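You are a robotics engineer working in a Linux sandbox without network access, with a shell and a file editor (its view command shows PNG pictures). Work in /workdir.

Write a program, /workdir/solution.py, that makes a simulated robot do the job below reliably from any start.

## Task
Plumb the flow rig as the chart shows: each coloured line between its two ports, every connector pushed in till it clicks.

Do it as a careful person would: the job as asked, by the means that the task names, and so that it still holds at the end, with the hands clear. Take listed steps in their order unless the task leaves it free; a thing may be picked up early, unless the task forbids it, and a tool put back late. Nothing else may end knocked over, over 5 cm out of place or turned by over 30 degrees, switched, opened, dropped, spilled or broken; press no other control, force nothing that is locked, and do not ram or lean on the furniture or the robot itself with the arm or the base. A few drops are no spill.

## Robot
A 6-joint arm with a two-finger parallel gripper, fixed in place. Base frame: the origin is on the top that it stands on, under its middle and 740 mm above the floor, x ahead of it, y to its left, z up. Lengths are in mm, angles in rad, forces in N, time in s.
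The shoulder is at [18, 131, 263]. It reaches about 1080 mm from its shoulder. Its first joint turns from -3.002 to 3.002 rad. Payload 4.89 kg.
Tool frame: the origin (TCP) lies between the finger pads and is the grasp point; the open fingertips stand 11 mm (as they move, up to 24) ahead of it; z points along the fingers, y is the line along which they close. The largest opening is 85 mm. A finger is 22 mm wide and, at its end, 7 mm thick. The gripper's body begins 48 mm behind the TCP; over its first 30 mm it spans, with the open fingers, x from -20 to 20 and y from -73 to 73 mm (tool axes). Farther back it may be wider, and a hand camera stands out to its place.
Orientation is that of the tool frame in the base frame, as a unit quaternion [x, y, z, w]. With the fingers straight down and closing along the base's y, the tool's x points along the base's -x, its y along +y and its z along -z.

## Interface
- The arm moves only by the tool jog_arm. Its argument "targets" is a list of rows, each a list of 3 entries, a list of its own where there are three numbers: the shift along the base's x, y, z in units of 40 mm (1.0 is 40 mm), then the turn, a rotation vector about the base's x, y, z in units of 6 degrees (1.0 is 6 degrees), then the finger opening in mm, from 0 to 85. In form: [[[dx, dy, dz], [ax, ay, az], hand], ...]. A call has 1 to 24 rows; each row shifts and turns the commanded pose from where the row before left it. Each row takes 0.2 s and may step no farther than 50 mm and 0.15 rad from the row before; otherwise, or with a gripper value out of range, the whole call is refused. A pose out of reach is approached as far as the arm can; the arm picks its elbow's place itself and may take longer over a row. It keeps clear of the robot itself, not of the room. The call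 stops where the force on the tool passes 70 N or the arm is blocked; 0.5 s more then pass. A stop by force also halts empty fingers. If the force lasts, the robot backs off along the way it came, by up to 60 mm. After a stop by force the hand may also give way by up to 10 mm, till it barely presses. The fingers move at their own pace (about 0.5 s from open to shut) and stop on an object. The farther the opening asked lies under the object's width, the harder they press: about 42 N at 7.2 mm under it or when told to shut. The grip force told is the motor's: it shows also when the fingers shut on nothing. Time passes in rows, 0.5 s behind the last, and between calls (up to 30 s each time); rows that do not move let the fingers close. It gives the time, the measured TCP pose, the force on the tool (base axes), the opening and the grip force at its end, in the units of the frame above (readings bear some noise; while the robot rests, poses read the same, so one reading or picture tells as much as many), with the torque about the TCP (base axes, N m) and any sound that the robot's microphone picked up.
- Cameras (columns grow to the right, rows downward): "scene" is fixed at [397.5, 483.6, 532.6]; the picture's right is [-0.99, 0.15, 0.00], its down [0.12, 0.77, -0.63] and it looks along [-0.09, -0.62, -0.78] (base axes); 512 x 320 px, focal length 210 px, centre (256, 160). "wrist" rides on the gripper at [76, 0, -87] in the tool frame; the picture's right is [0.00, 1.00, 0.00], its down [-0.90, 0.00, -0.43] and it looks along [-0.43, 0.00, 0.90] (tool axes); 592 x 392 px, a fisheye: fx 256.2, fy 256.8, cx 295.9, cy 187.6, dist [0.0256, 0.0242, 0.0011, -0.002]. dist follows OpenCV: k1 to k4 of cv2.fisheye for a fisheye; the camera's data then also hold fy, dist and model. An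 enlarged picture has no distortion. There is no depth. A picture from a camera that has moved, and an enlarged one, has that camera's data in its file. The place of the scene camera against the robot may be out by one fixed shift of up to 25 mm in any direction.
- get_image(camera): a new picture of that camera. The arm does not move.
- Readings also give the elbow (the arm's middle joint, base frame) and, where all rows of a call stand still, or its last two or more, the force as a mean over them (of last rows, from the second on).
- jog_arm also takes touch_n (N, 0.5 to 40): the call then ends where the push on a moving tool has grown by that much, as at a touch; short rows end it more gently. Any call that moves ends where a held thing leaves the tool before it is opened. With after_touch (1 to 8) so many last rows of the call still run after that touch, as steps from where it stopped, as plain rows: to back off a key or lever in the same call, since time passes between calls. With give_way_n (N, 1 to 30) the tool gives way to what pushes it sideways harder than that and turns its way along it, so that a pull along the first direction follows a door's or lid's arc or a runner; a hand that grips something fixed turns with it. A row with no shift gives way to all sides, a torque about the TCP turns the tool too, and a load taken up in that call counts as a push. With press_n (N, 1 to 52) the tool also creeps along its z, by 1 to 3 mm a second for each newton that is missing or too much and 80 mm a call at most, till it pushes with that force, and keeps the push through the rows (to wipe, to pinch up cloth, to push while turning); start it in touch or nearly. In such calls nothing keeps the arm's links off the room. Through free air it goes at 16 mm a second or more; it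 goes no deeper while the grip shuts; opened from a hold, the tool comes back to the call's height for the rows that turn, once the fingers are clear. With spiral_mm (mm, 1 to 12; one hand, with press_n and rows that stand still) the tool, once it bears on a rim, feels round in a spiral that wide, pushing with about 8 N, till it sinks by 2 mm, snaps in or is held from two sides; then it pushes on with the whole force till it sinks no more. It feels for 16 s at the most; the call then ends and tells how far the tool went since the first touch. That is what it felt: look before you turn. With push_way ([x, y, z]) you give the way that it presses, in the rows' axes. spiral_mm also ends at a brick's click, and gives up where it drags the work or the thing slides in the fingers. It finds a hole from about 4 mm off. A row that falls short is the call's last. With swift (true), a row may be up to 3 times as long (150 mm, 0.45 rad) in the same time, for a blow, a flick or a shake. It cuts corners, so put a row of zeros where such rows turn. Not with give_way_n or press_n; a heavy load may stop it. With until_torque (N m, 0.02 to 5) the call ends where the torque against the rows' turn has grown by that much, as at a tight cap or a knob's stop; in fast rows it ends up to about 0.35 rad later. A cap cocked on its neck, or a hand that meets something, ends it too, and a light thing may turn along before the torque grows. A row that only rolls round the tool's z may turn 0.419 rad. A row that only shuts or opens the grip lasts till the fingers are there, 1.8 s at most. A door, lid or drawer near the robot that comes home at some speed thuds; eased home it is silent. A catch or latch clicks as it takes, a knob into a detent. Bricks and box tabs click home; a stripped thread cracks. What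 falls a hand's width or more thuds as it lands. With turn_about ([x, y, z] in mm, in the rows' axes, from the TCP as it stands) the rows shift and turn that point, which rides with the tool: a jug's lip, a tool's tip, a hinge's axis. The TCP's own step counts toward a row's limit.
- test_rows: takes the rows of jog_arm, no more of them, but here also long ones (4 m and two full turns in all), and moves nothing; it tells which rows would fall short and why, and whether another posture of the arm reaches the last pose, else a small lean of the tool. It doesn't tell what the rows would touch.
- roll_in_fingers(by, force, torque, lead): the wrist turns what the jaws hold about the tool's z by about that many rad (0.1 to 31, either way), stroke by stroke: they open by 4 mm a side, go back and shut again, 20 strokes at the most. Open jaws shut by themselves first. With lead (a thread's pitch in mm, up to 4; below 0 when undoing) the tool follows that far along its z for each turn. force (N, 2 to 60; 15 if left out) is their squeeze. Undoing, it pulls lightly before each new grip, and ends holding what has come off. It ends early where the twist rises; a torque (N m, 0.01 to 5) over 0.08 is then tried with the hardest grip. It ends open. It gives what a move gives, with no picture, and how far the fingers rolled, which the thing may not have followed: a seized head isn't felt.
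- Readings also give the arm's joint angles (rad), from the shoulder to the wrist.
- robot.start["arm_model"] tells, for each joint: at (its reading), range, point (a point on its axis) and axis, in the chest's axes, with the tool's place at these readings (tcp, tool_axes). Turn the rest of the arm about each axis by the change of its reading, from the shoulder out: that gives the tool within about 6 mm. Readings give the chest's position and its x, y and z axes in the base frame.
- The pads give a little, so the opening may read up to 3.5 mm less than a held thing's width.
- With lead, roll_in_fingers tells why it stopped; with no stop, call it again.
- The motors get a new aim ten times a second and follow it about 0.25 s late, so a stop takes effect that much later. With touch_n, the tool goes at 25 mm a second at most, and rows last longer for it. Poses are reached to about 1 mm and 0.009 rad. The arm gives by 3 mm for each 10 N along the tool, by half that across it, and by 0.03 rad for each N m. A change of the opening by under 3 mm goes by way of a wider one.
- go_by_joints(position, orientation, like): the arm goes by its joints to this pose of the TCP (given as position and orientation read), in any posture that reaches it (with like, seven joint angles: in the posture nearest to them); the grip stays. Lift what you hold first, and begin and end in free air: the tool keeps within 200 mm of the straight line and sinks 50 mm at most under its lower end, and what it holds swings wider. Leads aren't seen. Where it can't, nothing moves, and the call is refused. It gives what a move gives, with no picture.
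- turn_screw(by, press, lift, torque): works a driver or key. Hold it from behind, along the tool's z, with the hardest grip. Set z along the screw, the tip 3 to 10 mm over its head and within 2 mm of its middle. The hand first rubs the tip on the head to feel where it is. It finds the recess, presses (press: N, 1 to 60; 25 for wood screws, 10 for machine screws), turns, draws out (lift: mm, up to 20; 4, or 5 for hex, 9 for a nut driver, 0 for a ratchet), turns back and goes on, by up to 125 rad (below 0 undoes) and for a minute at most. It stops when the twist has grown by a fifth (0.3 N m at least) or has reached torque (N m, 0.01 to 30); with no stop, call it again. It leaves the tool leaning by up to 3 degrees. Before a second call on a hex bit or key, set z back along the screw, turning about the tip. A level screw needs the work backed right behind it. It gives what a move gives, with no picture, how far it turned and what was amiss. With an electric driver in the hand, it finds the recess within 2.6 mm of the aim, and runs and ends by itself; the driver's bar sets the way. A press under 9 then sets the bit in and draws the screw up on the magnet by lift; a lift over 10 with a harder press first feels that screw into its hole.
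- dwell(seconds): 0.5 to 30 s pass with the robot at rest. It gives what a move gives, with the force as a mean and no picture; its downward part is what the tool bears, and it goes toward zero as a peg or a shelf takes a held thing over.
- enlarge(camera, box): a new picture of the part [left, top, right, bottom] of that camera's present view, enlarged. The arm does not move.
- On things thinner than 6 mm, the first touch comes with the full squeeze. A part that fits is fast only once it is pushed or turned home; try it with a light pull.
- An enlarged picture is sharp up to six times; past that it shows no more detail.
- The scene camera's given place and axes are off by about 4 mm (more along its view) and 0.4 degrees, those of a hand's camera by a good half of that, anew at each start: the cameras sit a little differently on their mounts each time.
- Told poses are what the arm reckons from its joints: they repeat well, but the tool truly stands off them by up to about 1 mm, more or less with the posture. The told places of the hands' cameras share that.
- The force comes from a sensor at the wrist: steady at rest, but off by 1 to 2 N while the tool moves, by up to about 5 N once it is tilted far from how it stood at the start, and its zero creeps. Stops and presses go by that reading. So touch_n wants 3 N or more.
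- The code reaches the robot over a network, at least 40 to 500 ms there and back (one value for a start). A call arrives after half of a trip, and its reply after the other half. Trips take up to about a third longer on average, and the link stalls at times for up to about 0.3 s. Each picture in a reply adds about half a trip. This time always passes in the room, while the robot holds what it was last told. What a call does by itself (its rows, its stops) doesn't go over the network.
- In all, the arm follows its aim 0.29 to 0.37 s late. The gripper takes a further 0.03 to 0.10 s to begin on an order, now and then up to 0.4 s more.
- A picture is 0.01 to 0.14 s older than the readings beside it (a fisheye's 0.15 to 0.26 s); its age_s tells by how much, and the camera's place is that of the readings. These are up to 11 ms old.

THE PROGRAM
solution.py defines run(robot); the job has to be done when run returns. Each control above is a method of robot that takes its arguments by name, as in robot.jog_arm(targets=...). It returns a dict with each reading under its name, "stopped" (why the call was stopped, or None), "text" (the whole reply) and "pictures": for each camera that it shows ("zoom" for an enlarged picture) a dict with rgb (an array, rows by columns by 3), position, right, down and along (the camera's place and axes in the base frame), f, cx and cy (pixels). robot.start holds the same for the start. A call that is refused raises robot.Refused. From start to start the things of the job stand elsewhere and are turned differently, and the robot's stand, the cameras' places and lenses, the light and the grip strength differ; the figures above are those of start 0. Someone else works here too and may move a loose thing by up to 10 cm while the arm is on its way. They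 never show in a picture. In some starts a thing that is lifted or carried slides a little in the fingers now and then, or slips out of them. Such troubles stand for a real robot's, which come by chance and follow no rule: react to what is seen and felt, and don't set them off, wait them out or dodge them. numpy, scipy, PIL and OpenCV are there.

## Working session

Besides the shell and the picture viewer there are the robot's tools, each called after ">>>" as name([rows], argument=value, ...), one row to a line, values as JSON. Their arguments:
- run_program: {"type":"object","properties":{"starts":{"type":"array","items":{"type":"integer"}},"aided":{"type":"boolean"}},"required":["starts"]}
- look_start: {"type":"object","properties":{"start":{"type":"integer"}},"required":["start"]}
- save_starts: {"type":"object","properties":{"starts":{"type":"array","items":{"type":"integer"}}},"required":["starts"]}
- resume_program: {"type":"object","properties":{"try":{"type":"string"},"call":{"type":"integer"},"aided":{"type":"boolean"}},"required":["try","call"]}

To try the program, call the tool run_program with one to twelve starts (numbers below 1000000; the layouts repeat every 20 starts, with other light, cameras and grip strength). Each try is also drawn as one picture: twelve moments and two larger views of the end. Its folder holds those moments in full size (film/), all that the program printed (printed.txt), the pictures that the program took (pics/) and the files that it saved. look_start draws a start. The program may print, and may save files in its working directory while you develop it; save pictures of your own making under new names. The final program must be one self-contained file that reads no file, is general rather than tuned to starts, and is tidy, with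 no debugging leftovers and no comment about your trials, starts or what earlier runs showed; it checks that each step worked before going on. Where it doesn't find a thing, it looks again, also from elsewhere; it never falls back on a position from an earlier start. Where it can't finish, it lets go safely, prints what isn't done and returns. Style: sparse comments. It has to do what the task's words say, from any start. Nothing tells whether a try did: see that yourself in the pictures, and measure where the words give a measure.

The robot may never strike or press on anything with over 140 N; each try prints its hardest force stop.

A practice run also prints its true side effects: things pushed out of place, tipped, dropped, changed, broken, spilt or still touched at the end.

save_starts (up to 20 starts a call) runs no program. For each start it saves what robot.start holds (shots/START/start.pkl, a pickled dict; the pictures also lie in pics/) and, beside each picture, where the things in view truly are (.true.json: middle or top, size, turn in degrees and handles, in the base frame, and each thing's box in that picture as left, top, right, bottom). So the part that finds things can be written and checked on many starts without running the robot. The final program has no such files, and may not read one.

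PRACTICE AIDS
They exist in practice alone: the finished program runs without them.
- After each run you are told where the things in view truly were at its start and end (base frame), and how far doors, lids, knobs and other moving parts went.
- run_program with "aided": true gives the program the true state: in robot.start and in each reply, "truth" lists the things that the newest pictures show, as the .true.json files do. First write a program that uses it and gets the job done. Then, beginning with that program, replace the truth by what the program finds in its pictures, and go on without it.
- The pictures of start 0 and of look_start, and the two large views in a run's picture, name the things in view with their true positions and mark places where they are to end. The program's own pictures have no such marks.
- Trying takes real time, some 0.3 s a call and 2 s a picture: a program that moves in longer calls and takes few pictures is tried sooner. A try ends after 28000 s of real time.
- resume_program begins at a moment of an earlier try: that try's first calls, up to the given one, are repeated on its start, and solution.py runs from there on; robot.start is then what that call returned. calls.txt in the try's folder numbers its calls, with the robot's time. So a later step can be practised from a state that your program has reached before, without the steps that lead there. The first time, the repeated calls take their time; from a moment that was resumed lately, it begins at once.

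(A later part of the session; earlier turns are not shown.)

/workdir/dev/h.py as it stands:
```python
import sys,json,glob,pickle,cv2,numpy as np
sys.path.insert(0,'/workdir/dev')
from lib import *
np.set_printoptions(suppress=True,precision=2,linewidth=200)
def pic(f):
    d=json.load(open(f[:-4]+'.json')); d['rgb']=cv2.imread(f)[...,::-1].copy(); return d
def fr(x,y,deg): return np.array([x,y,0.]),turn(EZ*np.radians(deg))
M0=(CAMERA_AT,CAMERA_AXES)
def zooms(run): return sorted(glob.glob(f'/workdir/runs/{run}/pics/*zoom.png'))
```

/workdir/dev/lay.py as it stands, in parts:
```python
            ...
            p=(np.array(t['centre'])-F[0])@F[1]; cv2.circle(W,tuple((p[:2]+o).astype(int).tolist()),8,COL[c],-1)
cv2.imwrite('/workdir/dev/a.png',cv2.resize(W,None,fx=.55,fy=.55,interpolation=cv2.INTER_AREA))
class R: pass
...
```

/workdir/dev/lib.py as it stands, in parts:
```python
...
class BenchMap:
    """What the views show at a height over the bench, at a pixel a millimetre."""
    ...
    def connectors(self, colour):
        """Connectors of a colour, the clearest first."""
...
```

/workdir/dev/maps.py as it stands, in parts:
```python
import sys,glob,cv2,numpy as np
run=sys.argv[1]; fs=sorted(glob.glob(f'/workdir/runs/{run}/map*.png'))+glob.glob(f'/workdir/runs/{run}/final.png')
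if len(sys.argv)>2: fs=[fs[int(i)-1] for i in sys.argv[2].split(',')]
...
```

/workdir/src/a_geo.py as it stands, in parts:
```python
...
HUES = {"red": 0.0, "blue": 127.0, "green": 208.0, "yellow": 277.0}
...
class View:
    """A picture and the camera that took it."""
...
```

>>> run_program(starts=[0,1,2,3,4,5,6,7,8,9,10,11])

```text
start 0: the program ran to its end; ended at 849 s after 464 calls; force stops 0; side effects: none; picture: runs/019_start0/film.png
truly, at the start (base frame, mm): blue line middle [795.0, 48.0, 4.0]; blue luer connector middle [774.0, -52.0, 6.0], turned 157.0 degrees; blue luer connector middle [733.0, -34.0, 6.0], turned 154.0 degrees; red line middle [509.0, 23.0, 3.0]; red luer connector middle [577.0, -55.0, 6.0], turned -151.0 degrees; red luer connector middle [538.0, -76.0, 6.0], turned -151.0 degrees; yellow line middle [849.0, 24.0, 3.0]; yellow luer connector middle [869.0, -78.0, 6.0], turned 179.0 degrees; yellow luer connector middle [824.0, -76.0, 6.0], turned 176.0 degrees; green line middle [682.0, 53.0, 3.0]; green luer connector middle [670.0, -49.0, 6.0], turned 161.0 degrees; green luer connector middle [628.0, -35.0, 6.0], turned 161.0 degrees
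truly, at the end (base frame, mm): blue line middle [899.0, -37.0, 23.0]; blue luer connector middle [970.0, -128.0, 45.0], turned -180.0 degrees; blue luer connector middle [825.0, -128.0, 45.0], turned 179.0 degrees; red line middle [849.0, -36.0, 25.0]; red luer connector middle [920.0, -128.0, 45.0], turned 180.0 degrees; red luer connector middle [775.0, -129.0, 45.0], turned -180.0 degrees; yellow line middle [680.0, -33.0, 23.0]; yellow luer connector middle [725.0, -128.0, 45.0], turned 180.0 degrees; yellow luer connector middle [630.0, -128.0, 45.0], turned 180.0 degrees; green line middle [527.0, -32.0, 25.0]; green luer connector middle [580.0, -128.0, 45.0], turned -180.0 degrees; green luer connector middle [475.0, -128.0, 45.0], turned 180.0 degrees; plumbing chart middle [811.0, -387.0, 193.0], turned 177.0 degrees
trying again: the arm did not get to its goal (stopped in row 7: the held thing left the tool; the commanded pose is now the measured one)
All lines are plugged as the chart shows.

start 1: the program ran to its end; ended at 631 s after 391 calls; force stops 0; side effects: none; picture: runs/019_start1/film.png
truly, at the start (base frame, mm): blue line middle [855.0, 33.0, 3.0]; red line middle [560.0, 47.0, 4.0]; red luer connector middle [575.0, -54.0, 6.0], turned 178.0 degrees; red luer connector middle [529.0, -52.0, 6.0], turned 173.0 degrees; yellow line middle [962.0, 6.0, 3.0]; green line middle [600.0, 20.0, 3.0]; green luer connector middle [674.0, -50.0, 6.0], turned -147.0 degrees; green luer connector middle [638.0, -75.0, 6.0], turned -146.0 degrees
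truly, at the end (base frame, mm): blue line middle [898.0, -37.0, 24.0]; blue luer connector middle [970.0, -129.0, 45.0], turned -180.0 degrees; blue luer connector middle [825.0, -129.0, 45.0], turned 180.0 degrees; red line middle [848.0, -36.0, 24.0]; red luer connector middle [920.0, -129.0, 45.0], turned -180.0 degrees; red luer connector middle [775.0, -129.0, 45.0], turned -180.0 degrees; yellow line middle [678.0, -33.0, 23.0]; yellow luer connector middle [725.0, -129.0, 45.0], turned 180.0 degrees; yellow luer connector middle [630.0, -129.0, 45.0], turned 180.0 degrees; green line middle [527.0, -33.0, 25.0]; green luer connector middle [580.0, -129.0, 45.0], turned -180.0 degrees; green luer connector middle [475.0, -129.0, 45.0], turned -180.0 degrees; plumbing chart middle [735.0, -381.0, 193.0], turned 174.0 degrees
All lines are plugged as the chart shows.

start 2: the program ran to its end; ended at 598 s after 392 calls; force stops 0; side effects: none; picture: runs/019_start2/film.png
truly, at the start (base frame, mm): blue line middle [209.0, 607.0, 3.0]; blue luer connector middle [296.0, 554.0, 6.0], turned -134.0 degrees; blue luer connector middle [265.0, 522.0, 6.0], turned -134.0 degrees; red line middle [43.0, 468.0, 3.0]; red luer connector middle [87.0, 375.0, 6.0], turned -166.0 degrees; red luer connector middle [45.0, 365.0, 6.0], turned -166.0 degrees; yellow line middle [192.0, 691.0, 3.0]; yellow luer connector middle [292.0, 665.0, 6.0], turned -117.0 degrees; yellow luer connector middle [272.0, 626.0, 6.0], turned -117.0 degrees; green line middle [128.0, 577.0, 3.0]; green luer connector middle [168.0, 482.0, 6.0], turned -170.0 degrees; green luer connector middle [124.0, 474.0, 6.0], turned -170.0 degrees; plumbing chart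 middle [427.0, 261.0, 193.0], turned -137.0 degrees
truly, at the end (base frame, mm): blue line middle [307.0, 609.0, 24.0]; blue luer connector middle [423.0, 595.0, 45.0], turned -134.0 degrees; blue luer connector middle [321.0, 493.0, 45.0], turned -135.0 degrees; red line middle [273.0, 575.0, 24.0]; red luer connector middle [388.0, 560.0, 45.0], turned -135.0 degrees; red luer connector middle [285.0, 457.0, 45.0], turned -135.0 degrees; yellow line middle [159.0, 444.0, 22.0]; yellow luer connector middle [250.0, 422.0, 45.0], turned -135.0 degrees; yellow luer connector middle [183.0, 355.0, 45.0], turned -135.0 degrees; green line middle [42.0, 350.0, 25.0]; green luer connector middle [147.0, 319.0, 45.0], turned -135.0 degrees; green luer connector middle [73.0, 245.0, 45.0], turned -135.0 degrees; plumbing chart middle [427.0, 261.0, 193.0], turned -137.0 degrees
All lines are plugged as the chart shows.

start 3: the program did not end by itself; ended at 20 s after 19 calls; force stops 0; side effects: none; picture: runs/019_start3/film.png
truly, at the start (base frame, mm): blue line middle [816.0, 50.0, 3.0]; blue luer connector middle [865.0, -39.0, 6.0], turned -164.0 degrees; blue luer connector middle [823.0, -52.0, 6.0], turned -164.0 degrees; red line middle [463.0, 10.0, 3.0]; red luer connector middle [514.0, -79.0, 6.0], turned -162.0 degrees; red luer connector middle [472.0, -92.0, 6.0], turned -162.0 degrees; yellow line middle [964.0, 65.0, 3.0]; yellow luer connector middle [964.0, -38.0, 6.0], turned 168.0 degrees; yellow luer connector middle [921.0, -29.0, 6.0], turned 168.0 degrees; green line middle [658.0, 38.0, 3.0]; green luer connector middle [707.0, -53.0, 6.0], turned -164.0 degrees; green luer connector middle [664.0, -65.0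, 6.0], turned -164.0 degrees
truly, at the end (base frame, mm): blue line middle [816.0, 50.0, 3.0]; blue luer connector middle [865.0, -39.0, 6.0], turned -164.0 degrees; blue luer connector middle [823.0, -52.0, 6.0], turned -164.0 degrees; red line middle [463.0, 10.0, 3.0]; red luer connector middle [514.0, -79.0, 6.0], turned -162.0 degrees; red luer connector middle [472.0, -92.0, 6.0], turned -162.0 degrees; yellow line middle [964.0, 65.0, 3.0]; yellow luer connector middle [964.0, -38.0, 6.0], turned 168.0 degrees; yellow luer connector middle [921.0, -29.0, 6.0], turned 168.0 degrees; green line middle [658.0, 38.0, 3.0]; green luer connector middle [707.0, -53.0, 6.0], turned -164.0 degrees; green luer connector middle [664.0, -65.0, 6.0], turned -164.0 degrees

start 4: the program ran to its end; ended at 583 s after 392 calls; force stops 0; side effects: none; picture: runs/019_start4/film.png
truly, at the start (base frame, mm): blue line middle [193.0, 591.0, 3.0]; blue luer connector middle [268.0, 521.0, 6.0], turned -145.0 degrees; blue luer connector middle [232.0, 496.0, 6.0], turned -145.0 degrees; red line middle [-43.0, 434.0, 3.0]; red luer connector middle [59.0, 421.0, 6.0], turned -109.0 degrees; red luer connector middle [45.0, 380.0, 6.0], turned -109.0 degrees; yellow line middle [182.0, 707.0, 3.0]; yellow luer connector middle [269.0, 653.0, 6.0], turned -134.0 degrees; yellow luer connector middle [239.0, 621.0, 6.0], turned -134.0 degrees; green line middle [36.0, 494.0, 3.0]; green luer connector middle [136.0, 469.0, 6.0], turned -117.0 degrees; green luer connector middle [116.0, 429.0, 6.0], turned -117.0 degrees; plumbing chart middle [419.0, 228.0, 193.0], turned -136.0 degrees
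truly, at the end (base frame, mm): blue line middle [307.0, 608.0, 24.0]; blue luer connector middle [423.0, 595.0, 45.0], turned -135.0 degrees; blue luer connector middle [321.0, 493.0, 45.0], turned -135.0 degrees; red line middle [282.0, 558.0, 26.0]; red luer connector middle [388.0, 560.0, 45.0], turned -135.0 degrees; red luer connector middle [285.0, 457.0, 45.0], turned -135.0 degrees; yellow line middle [150.0, 457.0, 23.0]; yellow luer connector middle [250.0, 422.0, 45.0], turned -135.0 degrees; yellow luer connector middle [183.0, 355.0, 45.0], turned -135.0 degrees; green line middle [42.0, 349.0, 25.0]; green luer connector middle [147.0, 319.0, 45.0], turned -135.0 degrees; green luer connector middle [73.0, 245.0, 45.0], turned -135.0 degrees; plumbing chart middle [419.0, 228.0, 193.0], turned -136.0 degrees
All lines are plugged as the chart shows.

start 5: the program did not end by itself; ended at 14 s after 19 calls; force stops 0; side effects: none; picture: runs/019_start5/film.png
truly, at the start (base frame, mm): blue line middle [160.0, 555.0, 3.0]; blue luer connector middle [252.0, 509.0, 6.0], turned -129.0 degrees; blue luer connector middle [224.0, 475.0, 6.0], turned -129.0 degrees; red line middle [-42.0, 503.0, 3.0]; red luer connector middle [52.0, 461.0, 6.0], turned -127.0 degrees; red luer connector middle [26.0, 425.0, 6.0], turned -126.0 degrees; yellow line middle [273.0, 645.0, 3.0]; yellow luer connector middle [375.0, 628.0, 6.0], turned -112.0 degrees; yellow luer connector middle [358.0, 587.0, 6.0], turned -112.0 degrees; green line middle [77.0, 445.0, 3.0]; green luer connector middle [178.0, 425.0, 6.0], turned -113.0 degrees; green luer connector middle [161.0, 385.0, 6.0], turned -113.0 degrees
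truly, at the end (base frame, mm): blue line middle [160.0, 555.0, 3.0]; blue luer connector middle [252.0, 509.0, 6.0], turned -129.0 degrees; blue luer connector middle [224.0, 475.0, 6.0], turned -129.0 degrees; red line middle [-42.0, 503.0, 3.0]; red luer connector middle [52.0, 461.0, 6.0], turned -127.0 degrees; red luer connector middle [26.0, 425.0, 6.0], turned -126.0 degrees; yellow line middle [273.0, 645.0, 3.0]; yellow luer connector middle [375.0, 628.0, 6.0], turned -112.0 degrees; yellow luer connector middle [358.0, 587.0, 6.0], turned -112.0 degrees; green line middle [77.0, 445.0, 3.0]; green luer connector middle [178.0, 425.0, 6.0], turned -113.0 degrees; green luer connector middle [161.0, 385.0, 6.0], turned -113.0 degrees

start 6: the program ran to its end; ended at 720 s after 453 calls; force stops 0; side effects: none; picture: runs/019_start6/film.png
truly, at the start (base frame, mm): blue line middle [767.0, 28.0, 3.0]; blue luer connector middle [791.0, -71.0, 6.0], turned -179.0 degrees; blue luer connector middle [747.0, -72.0, 6.0], turned -179.0 degrees; red line middle [563.0, 103.0, 4.0]; red luer connector middle [566.0, 1.0, 6.0], turned 6.0 degrees; red luer connector middle [531.0, 14.0, 7.0], turned -29.0 degrees; yellow line middle [842.0, 32.0, 3.0]; yellow luer connector middle [900.0, -53.0, 6.0], turned -158.0 degrees; yellow luer connector middle [859.0, -69.0, 6.0], turned -158.0 degrees; green line middle [639.0, 54.0, 3.0]; plumbing chart middle [666.0, -387.0, 193.0], turned 179.0 degrees
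truly, at the end (base frame, mm): blue line middle [899.0, -37.0, 25.0]; blue luer connector middle [970.0, -128.0, 45.0], turned 180.0 degrees; blue luer connector middle [825.0, -129.0, 45.0], turned 180.0 degrees; red line middle [846.0, -40.0, 29.0]; red luer connector middle [920.0, -128.0, 44.0], turned 0.0 degrees; red luer connector middle [775.0, -128.0, 45.0], turned -172.0 degrees; yellow line middle [679.0, -33.0, 23.0]; yellow luer connector middle [725.0, -128.0, 45.0], turned 180.0 degrees; yellow luer connector middle [630.0, -128.0, 45.0], turned 180.0 degrees; green line middle [526.0, -32.0, 25.0]; green luer connector middle [580.0, -128.0, 45.0], turned -180.0 degrees; green luer connector middle [475.0, -128.0, 45.0], turned 180.0 degrees; plumbing chart middle [666.0, -387.0, 193.0], turned 179.0 degrees
All lines are plugged as the chart shows.

start 7: the program ran to its end; ended at 648 s after 399 calls; force stops 0; side effects: none; picture: runs/019_start7/film.png
truly, at the start (base frame, mm): blue line middle [172.0, 533.0, 3.0]; blue luer connector middle [277.0, 547.0, 6.0], turned -95.0 degrees; blue luer connector middle [265.0, 489.0, 6.0], turned -100.0 degrees; red line middle [33.0, 385.0, 3.0]; red luer connector middle [78.0, 292.0, 6.0], turned -166.0 degrees; red luer connector middle [35.0, 282.0, 6.0], turned -166.0 degrees; yellow line middle [247.0, 693.0, 3.0]; yellow luer connector middle [348.0, 676.0, 6.0], turned -112.0 degrees; yellow luer connector middle [332.0, 635.0, 6.0], turned -112.0 degrees; green line middle [145.0, 550.0, 5.0]; green luer connector middle [195.0, 460.0, 6.0], turned -159.0 degrees; green luer connector middle [150.0, 447.0, 6.0], turned -169.0 degrees
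truly, at the end (base frame, mm): blue line middle [307.0, 609.0, 24.0]; blue luer connector middle [423.0, 595.0, 45.0], turned -135.0 degrees; blue luer connector middle [321.0, 493.0, 45.0], turned -135.0 degrees; red line middle [273.0, 576.0, 24.0]; red luer connector middle [388.0, 560.0, 45.0], turned -135.0 degrees; red luer connector middle [285.0, 457.0, 45.0], turned -135.0 degrees; yellow line middle [149.0, 456.0, 23.0]; yellow luer connector middle [250.0, 422.0, 45.0], turned -135.0 degrees; yellow luer connector middle [183.0, 355.0, 45.0], turned -135.0 degrees; green line middle [42.0, 349.0, 25.0]; green luer connector middle [147.0, 319.0, 45.0], turned -135.0 degrees; green luer connector middle [73.0, 245.0, 45.0], turned -135.0 degrees; plumbing chart middle [421.0, 248.0, 193.0], turned -140.0 degrees
All lines are plugged as the chart shows.

start 8: the program ran to its end; ended at 667 s after 398 calls; force stops 0; side effects: none; picture: runs/019_start8/film.png
truly, at the start (base frame, mm): blue line middle [168.0, 552.0, 3.0]; blue luer connector middle [266.0, 524.0, 6.0], turned -119.0 degrees; blue luer connector middle [245.0, 485.0, 6.0], turned -119.0 degrees; red line middle [21.0, 475.0, 3.0]; red luer connector middle [91.0, 401.0, 6.0], turned -148.0 degrees; red luer connector middle [59.0, 380.0, 6.0], turned -147.0 degrees; yellow line middle [237.0, 630.0, 3.0]; yellow luer connector middle [337.0, 607.0, 6.0], turned -115.0 degrees; yellow luer connector middle [318.0, 568.0, 6.0], turned -115.0 degrees; green line middle [88.0, 537.0, 5.0]; green luer connector middle [173.0, 489.0, 7.0], turned 66.0 degrees; green luer connector middle [148.0, 457.0, 6.0], turned 33.0 degrees
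truly, at the end (base frame, mm): blue line middle [307.0, 609.0, 24.0]; blue luer connector middle [423.0, 595.0, 45.0], turned -134.0 degrees; blue luer connector middle [321.0, 493.0, 45.0], turned -135.0 degrees; red line middle [273.0, 575.0, 24.0]; red luer connector middle [388.0, 560.0, 45.0], turned -135.0 degrees; red luer connector middle [285.0, 457.0, 45.0], turned -135.0 degrees; yellow line middle [159.0, 440.0, 22.0]; yellow luer connector middle [250.0, 422.0, 45.0], turned -136.0 degrees; yellow luer connector middle [183.0, 355.0, 45.0], turned -135.0 degrees; green line middle [48.0, 343.0, 30.0]; green luer connector middle [147.0, 319.0, 45.0], turned 45.0 degrees; green luer connector middle [73.0, 245.0, 45.0], turned 45.0 degrees; plumbing chart middle [392.0, 204.0, 193.0], turned -133.0 degrees
All lines are plugged as the chart shows.

start 9: the program ran to its end; ended at 604 s after 390 calls; force stops 0; side effects: none; picture: runs/019_start9/film.png
truly, at the start (base frame, mm): blue line middle [145.0, 592.0, 3.0]; blue luer connector middle [246.0, 577.0, 6.0], turned -111.0 degrees; blue luer connector middle [231.0, 536.0, 6.0], turned -111.0 degrees; red line middle [61.0, 420.0, 3.0]; red luer connector middle [138.0, 351.0, 6.0], turned -144.0 degrees; red luer connector middle [103.0, 325.0, 6.0], turned -144.0 degrees; yellow line middle [350.0, 728.0, 3.0]; yellow luer connector middle [410.0, 644.0, 6.0], turned -157.0 degrees; yellow luer connector middle [369.0, 627.0, 6.0], turned -157.0 degrees; green line middle [62.0, 563.0, 3.0]; green luer connector middle [159.0, 528.0, 6.0], turned -122.0 degrees; green luer connector middle [136.0, 491.0, 6.0], turned -122.0 degrees; plumbing chart middle [392.0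, 192.0, 193.0], turned -133.0 degrees
truly, at the end (base frame, mm): blue line middle [307.0, 609.0, 24.0]; blue luer connector middle [423.0, 595.0, 45.0], turned -135.0 degrees; blue luer connector middle [321.0, 493.0, 45.0], turned -135.0 degrees; red line middle [273.0, 576.0, 24.0]; red luer connector middle [388.0, 560.0, 45.0], turned -135.0 degrees; red luer connector middle [285.0, 457.0, 45.0], turned -135.0 degrees; yellow line middle [148.0, 455.0, 23.0]; yellow luer connector middle [250.0, 422.0, 45.0], turned -135.0 degrees; yellow luer connector middle [183.0, 355.0, 45.0], turned -135.0 degrees; green line middle [42.0, 349.0, 25.0]; green luer connector middle [147.0, 319.0, 45.0], turned -135.0 degrees; green luer connector middle [73.0, 245.0, 45.0], turned -135.0 degrees; plumbing chart middle [392.0, 192.0, 193.0], turned -133.0 degrees
All lines are plugged as the chart shows.

start 10: the program ran to its end; ended at 665 s after 433 calls; force stops 0; side effects: none; picture: runs/019_start10/film.png
truly, at the start (base frame, mm): blue line middle [785.0, 85.0, 3.0]; blue luer connector middle [803.0, -16.0, 6.0], turned 178.0 degrees; blue luer connector middle [759.0, -14.0, 6.0], turned 178.0 degrees; red line middle [553.0, 35.0, 3.0]; red luer connector middle [588.0, -62.0, 6.0], turned -173.0 degrees; red luer connector middle [544.0, -68.0, 6.0], turned -173.0 degrees; yellow line middle [923.0, 79.0, 3.0]; yellow luer connector middle [893.0, -20.0, 6.0], turned 151.0 degrees; yellow luer connector middle [855.0, 2.0, 6.0], turned 151.0 degrees; green line middle [696.0, 84.0, 3.0]; green luer connector middle [699.0, -19.0, 6.0], turned 169.0 degrees; green luer connector middle [656.0, -11.0, 6.0], turned 169.0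 degrees
truly, at the end (base frame, mm): blue line middle [898.0, -37.0, 24.0]; blue luer connector middle [970.0, -129.0, 44.0], turned -180.0 degrees; blue luer connector middle [825.0, -129.0, 45.0], turned 179.0 degrees; red line middle [849.0, -36.0, 24.0]; red luer connector middle [920.0, -128.0, 45.0], turned -180.0 degrees; red luer connector middle [775.0, -129.0, 45.0], turned 179.0 degrees; yellow line middle [679.0, -33.0, 23.0]; yellow luer connector middle [725.0, -129.0, 45.0], turned 180.0 degrees; yellow luer connector middle [630.0, -129.0, 45.0], turned 179.0 degrees; green line middle [528.0, -33.0, 25.0]; green luer connector middle [580.0, -129.0, 45.0], turned 180.0 degrees; green luer connector middle [475.0, -129.0, 45.0], turned 179.0 degrees; plumbing chart middle [754.0, -365.0, 193.0], turned 179.0 degrees
trying again: the arm did not get to its goal (stopped in row 8: the held thing left the tool; the commanded pose is now the measured one)
trying again: the arm did not get to its goal (stopped in row 9: the held thing left the tool; the commanded pose is now the measured one)
All lines are plugged as the chart shows.

start 11: the program ran to its end; ended at 577 s after 388 calls; force stops 0; side effects: none; picture: runs/019_start11/film.png
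truly, at the start (base frame, mm): blue line middle [212.0, 586.0, 3.0]; blue luer connector middle [312.0, 563.0, 6.0], turned -115.0 degrees; blue luer connector middle [293.0, 524.0, 6.0], turned -115.0 degrees; red line middle [7.0, 457.0, 3.0]; red luer connector middle [70.0, 375.0, 6.0], turned -154.0 degrees; red luer connector middle [30.0, 356.0, 6.0], turned -154.0 degrees; yellow line middle [205.0, 713.0, 3.0]; yellow luer connector middle [275.0, 638.0, 6.0], turned -149.0 degrees; yellow luer connector middle [238.0, 616.0, 6.0], turned -149.0 degrees; green line middle [62.0, 543.0, 3.0]; green luer connector middle [159.0, 511.0, 6.0], turned -121.0 degrees; green luer connector middle [137.0, 473.0, 6.0], turned -121.0 degrees; plumbing chart middle [479.0, 257.0, 193.0], turned -138.0 degrees
truly, at the end (base frame, mm): blue line middle [307.0, 609.0, 24.0]; blue luer connector middle [423.0, 595.0, 45.0], turned -135.0 degrees; blue luer connector middle [321.0, 493.0, 45.0], turned -135.0 degrees; red line middle [273.0, 576.0, 24.0]; red luer connector middle [388.0, 560.0, 45.0], turned -135.0 degrees; red luer connector middle [285.0, 457.0, 45.0], turned -136.0 degrees; yellow line middle [150.0, 457.0, 23.0]; yellow luer connector middle [250.0, 422.0, 45.0], turned -136.0 degrees; yellow luer connector middle [183.0, 355.0, 45.0], turned -135.0 degrees; green line middle [41.0, 349.0, 25.0]; green luer connector middle [147.0, 319.0, 45.0], turned -135.0 degrees; green luer connector middle [73.0, 245.0, 45.0], turned -135.0 degrees; plumbing chart middle [479.0, 257.0, 193.0], turned -138.0 degrees
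All lines are plugged as the chart shows.
```

```bash
cd /workdir; ls runs/019_start3 runs/019_start5; cat runs/019_start3/printed.txt; tail -3 runs/019_start3/calls.txt; free -m; cat /sys/fs/cgroup/memory.max /sys/fs/cgroup/memory.peak /sys/fs/cgroup/memory.events 2>/dev/null; dmesg 2>/dev/null | tail -5; grep -h DONE runs/019_start*/debug.txt
cat > dev/mem.py <<'E'
from h import *
import resource,time
z=zooms('019_start3'); F=(np.zeros(3),np.eye(3))
V=[View(pic(f),F,M0) for f in z[:8]]
print(resource.getrusage(0).ru_maxrss/1024); t=time.process_time()
c=V[0].tool[0][:2]
for i in range(2):
    b=BenchMap(V,c-760,c+760); print(resource.getrusage(0).ru_maxrss/1024,time.process_time()-t)
    print(len([x for k in HUES for x in b.connectors(k)]),resource.getrusage(0).ru_maxrss/1024,time.process_time()-t)
E
cd dev; python3 mem.py
```

```text
runs/019_start3:
calls.txt
debug.txt
film
film.png
pics
printed.txt
replies.txt
solution.py

runs/019_start5:
calls.txt
debug.txt
film
film.png
pics
printed.txt
replies.txt
solution.py
17 18.6 s enlarge
18 19.0 s enlarge
19 19.4 s enlarge
               total        used        free      shared  buff/cache   available
Mem:            3984         361        3208          13         645        3623
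Swap:              0           0           0
[845s #463] DONE cpu 35
[628s #390] DONE cpu 28
[662s #432] DONE cpu 32
[575s #387] DONE cpu 30
[595s #391] DONE cpu 30
[580s #391] DONE cpu 29
[717s #452] DONE cpu 40
[646s #398] DONE cpu 30
[664s #397] DONE cpu 30
[602s #389] DONE cpu 30
121.52734375
459.5546875 3.160277397
13 459.5546875 3.4832198670000003
649.12109375 6.5842706689999995
13 649.12109375 6.915278563999999
```

```bash
cd /workdir && cat > dev/fin.py <<'E'
import sys,glob,cv2,numpy as np,os
ims=[]
for d in sorted(glob.glob(f'/workdir/runs/{sys.argv[1]}_start*'),key=lambda d:int(d.split('start')[1])):
    f=d+'/final.png'
    if not os.path.exists(f):
        m=sorted(glob.glob(d+'/map*.png'))
        if not m: continue
        f=m[-1]
    im=cv2.imread(f)
    if im.shape[1]>1000: im=im[60:,160:]
    im=im[:260,120:760].copy(); cv2.putText(im,d.split('/')[-1]+' '+f.split('/')[-1][:-4],(5,250),0,.6,(0,0,0),2); ims.append(np.pad(im,((0,3),(0,3),(0,0))))
while len(ims)%3: ims.append(ims[0]*0)
m=np.vstack([np.hstack(ims[i:i+3]) for i in range(0,len(ims),3)])
s=min(1,1500/m.shape[1]); cv2.imwrite('/workdir/dev/a.png',cv2.resize(m,None,fx=s,fy=s,interpolation=cv2.INTER_AREA))
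E
python3 dev/fin.py 019
```

```text
(no output)
```

View /workdir/dev/a.png

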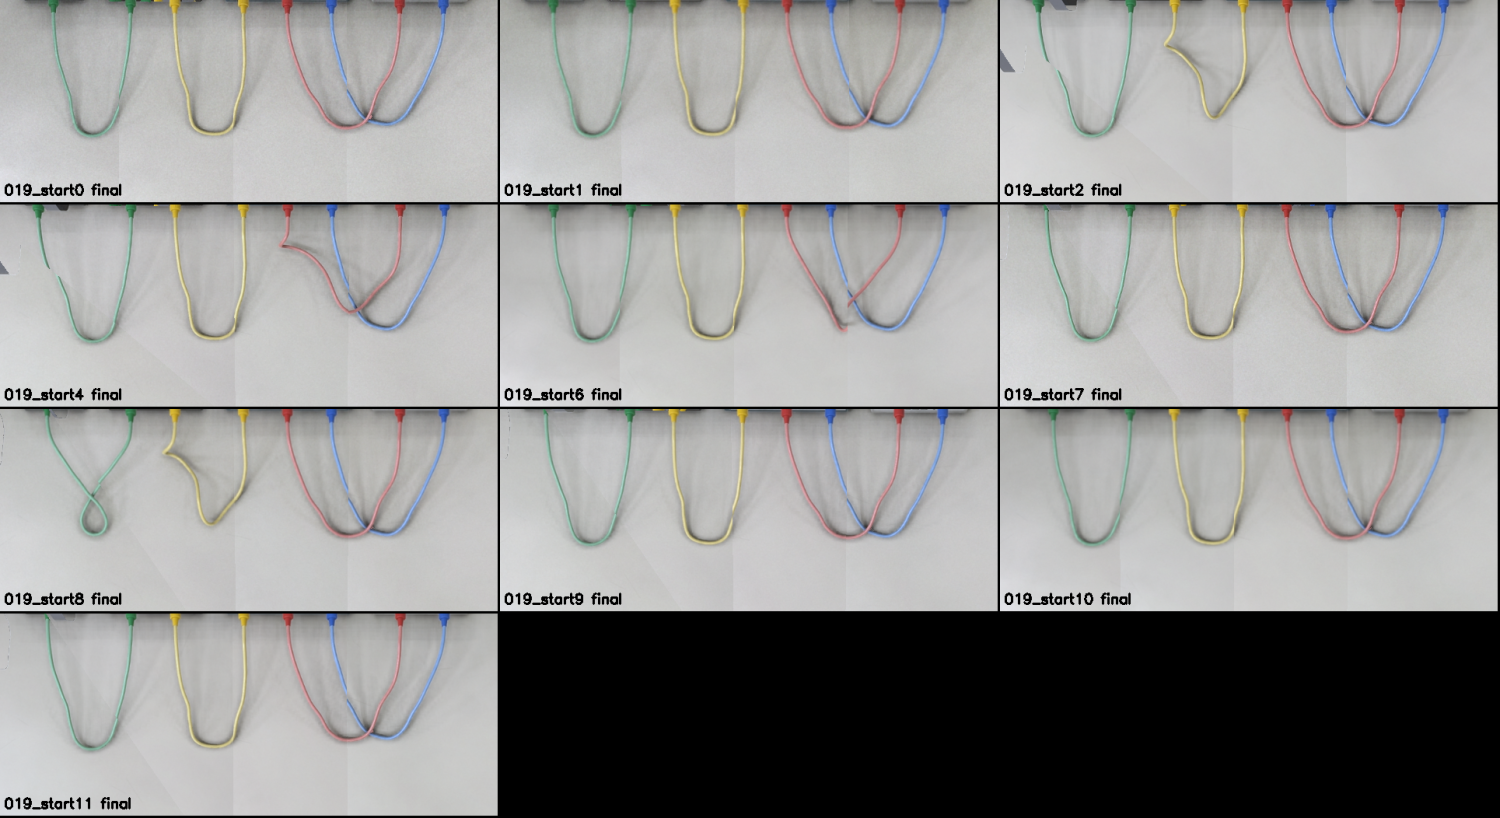

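```bash
cd /workdir && for s in 0 2 4 6 8 10; do echo "== $s"; grep -vE " close | held | low | feel | depth |rig " runs/019_start$s/debug.txt | sed -E 's/ #[0-9]+\]/]/' | awk '/ map/{m=$0; next} {printf "%s; ", $0} END{print ""}' | sed -E 's/\[[0-9]+s\] (plug|put_down|lay_out)/\1/g; s/  +/ /g' | cut -c1-1500; done; echo; cat runs/019_start*/debug.txt | grep " depth" | awk '{print $4, $5}' | sort | uniq -c; cat runs/019_start*/debug.txt | grep -c "feel None"; cat runs/019_start*/debug.txt | grep " low" | sed -E 's/[][]/ /g' | awk '{print int($6*2)/2}' | sort -n | uniq -c | tr '\n' ';'
```

```text
== 0
[77s] pick R(62,65,-61d) ; put_down [-100. 111.6 25.9]; [118s] pick R(60,109,-52d) ; put_down [-45. 111.6 25.9]; [160s] pick G(153,106,-109d) ; plug 0; [196s] pick G(151,107,-108d) ; plug 0; [259s] pick G(167,97,-33d) ; plug 1; [323s] no shift; [323s] pick B(258,107,-116d) ; put_down [294.9 151.6 25.9]; [364s] pick Y(393,64,-91d) ; lay_out [159.9 10. 410. ]; plug 3; [442s] pick Y(133,135,-150d) ; plug 2; [526s] draw_out blue 89 True; [537s] pick B(323,159,-107d) ; lay_out [405.4 10. 410. ]; plug 7; [616s] pick B(381,120,-141d) ; plug 5; [679s] pick R(-45,105,-92d) ; lay_out [315.1 10. 410. ]; plug 6; [757s] pick R(303,146,-154d) ; plug 4; [845s] DONE cpu 35; 
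== 2
[49s] pick R(64,116,-121d) ; put_down [-100. 111.6 25.9]; [83s] pick R(58,113,-52d) ; put_down [-45. 111.6 25.9]; [118s] pick G(198,137,-125d) ; plug 0; [170s] pick G(154,128,-23d) ; plug 1; [224s] pick Y(452,155,-72d) ; lay_out [159.6 10. 410. ]; plug 3; [289s] pick Y(43,133,-152d) ; plug 2; [355s] pick B(375,73,-89d) ; plug 7; [406s] pick B(341,76,-139d) ; plug 5; [457s] pick R(-46,107,-91d) ; lay_out [314.5 10. 410. ]; plug 6; [524s] pick R(322,150,-154d) ; plug 4; [595s] DONE cpu 30; 
== 4
[46s] pick R(76,128,-65d) ; put_down [-100. 111.6 25.9]; [80s] pick R(91,150,-34d) ; put_down [-45. 111.6 25.9]; [114s] pick G(162,112,-72d) ; plug 0; [164s] pick G(181,128,-21d) ; plug 1; [216s] pick Y(428,161,-89d) ; lay_out [161.1 10. 410. ]; plug 3; [281s] pick Y(143,123,-143d) ; plug 2; [332s] pick B(335,69,-101d) ; plug 7; [382s] pick B(342,101,-148d) ; plug 5; [433s] pick R(-46,105,-92d) ; lay_out [315.7 10. 410. ]; plug 6; [498s] pick R(273,183,-174d) ; plug 4; [580s] DONE cpu 29; 
== 6
[65s] pick R(57,156,-118d) ; put_down [-100. 111.6 25.9]; [100s] pick R(15,171,-22d) ; put_down [-45. 111.6 25.9]; [137s] pick G(157,88,-85d) ; plug 0; [192s] pick G(175,103,-30d) ; plug 1; [246s] pick Y(425,87,-68d) ; lay_out [160.1 10. 410. ]; plug 3; [336s] draw_out yellow 90 True; [364s] draw_out yellow 90 True; [394s] draw_out yellow 90 True; [405s] pick Y(210,186,-179d) ; plug 2; [462s] pick B(316,70,-88d) ; plug 7; [516s] pick B(353,107,-148d) ; plug 5; [572s] pick R(-45,105,-88d) ; lay_out [315. 10. 410.]; plug 6; [642s] pick R(345,148,-168d) ; plug 4; [717s] DONE cpu 40; 
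== 8
[63s] pick R(85,118,-102d) ; put_down [-100. 111.6 25.9]; [100s] pick R(70,124,-46d) ; put_down [-45. 111.6 25.9]; [138s] pick G(203,110,-102d) ; plug 0; [195s] pick G(88,127,10d) ; plug 1; [256s] pick Y(442,82,-70d) ; lay_out [159.8 10. 410. ]; plug 3; [327s] pick Y(107,172,-165d) ; plug 2; [399s] pick B(333,74,-74d) ; plug 7; [456s] pick B(361,99,-143d) ; plug 5; [513s] pick R(-45,105,-92d) ; lay_out [314.8 10. 410. ]; plug 6; [585s] pick R(324,131,-146d) ; plug 4; [664s] DONE cpu 30; 
== 10
[53s] pick R(67,73,-82d) ; put_down [-100. 111.6 25.9]; [83s] pick R(58,71,-82d) ; put_down [-100. 111.6 25.9]; [119s] pick R(54,111,-53d) ; put_down [-45. 111.6 25.9]; [154s] pick G(179,130,-101d) ; plug 0; [207s] pick G(179,130,-19d) ; plug 1; [263s] pick Y(416,123,-119d) ; lay_out [159. 10. 410.]; plug 3; [330s] pick Y(135,124,-141d) ; plug 2; [384s] pick B(326,126,-92d) ; plug 7; [435s] pick B(312,129,-162d) ; plug 5; [490s] pick R(-45,106,-91d) ; lay_out [314.7 10. 410. ]; plug 6; [556s] pick R(286,164,-162d) ; plug 4; [588s] pick R(285,130,-155d) ; plug 4; [662s] DONE cpu 32; 

      2 10.0 ['snap']
      1 8.5 ['snap']
      1 8.7 ['snap']
      2 8.8 ['snap']
      2 8.9 ['snap']
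     13 9.0 ['snap']
     11 9.1 ['snap']
     12 9.2 ['snap']
     18 9.3 ['snap']
      6 9.4 ['snap']
      8 9.5 ['snap']
      1 9.6 ['snap']
      1 9.7 ['snap']
      2 9.8 ['snap']
0
      1 -1;      2 -0.5;     22 0;     26 0.5;     24 1;     15 1.5;      8 2;      4 2.5;      4 3;      2 3.5;
```

```bash
cd /workdir && cat > dev/mm.py <<'E'
import sys,glob,cv2,numpy as np
# mm.py RUN start:map,map start:map ...
ims=[]
for a in sys.argv[2:]:
    s,ms=a.split(':')
    for m in ms.split(','):
        im=cv2.imread(f'/workdir/runs/{sys.argv[1]}_start{s}/map{int(m):02d}.png')
        if im.shape[1]>1000: im=im[60:,160:]
        im=im[:340,50:750].copy(); cv2.putText(im,f'{s}:{m}',(5,330),0,.8,(0,0,0),2); ims.append(np.pad(im,((0,3),(0,3),(0,0))))
n=3 if len(ims)>4 else 2
while len(ims)%n: ims.append(ims[0]*0)
m=np.vstack([np.hstack(ims[i:i+n]) for i in range(0,len(ims),n)])
s=min(1,1560/m.shape[1]); cv2.imwrite('/workdir/dev/a.png',cv2.resize(m,None,fx=s,fy=s,interpolation=cv2.INTER_AREA))
E
python3 dev/mm.py 019 6:6,7,8,9 0:6,7,9,10 2:6 8:4,6 4:10; grep map runs/019_start6/debug.txt | sed -n 6,9p
```

```text
[317s #214] map6 R(-45,105,-88d) R(-90,111,-124d) B(272,68,-89d) B(316,70,-89d) Y(109,80,-127d)
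[346s #230] map7 R(-45,105,-88d) R(-90,111,-124d) B(317,69,-89d) B(273,68,-89d) Y(131,115,-143d)
[375s #246] map8 R(-45,104,-88d) R(-90,110,-124d) B(316,69,-89d) B(272,68,-88d) Y(158,144,-154d)
[405s #262] map9 R(-45,105,-88d) R(-90,111,-124d) B(316,70,-88d) B(273,61,-92d) Y(210,186,-179d)
```

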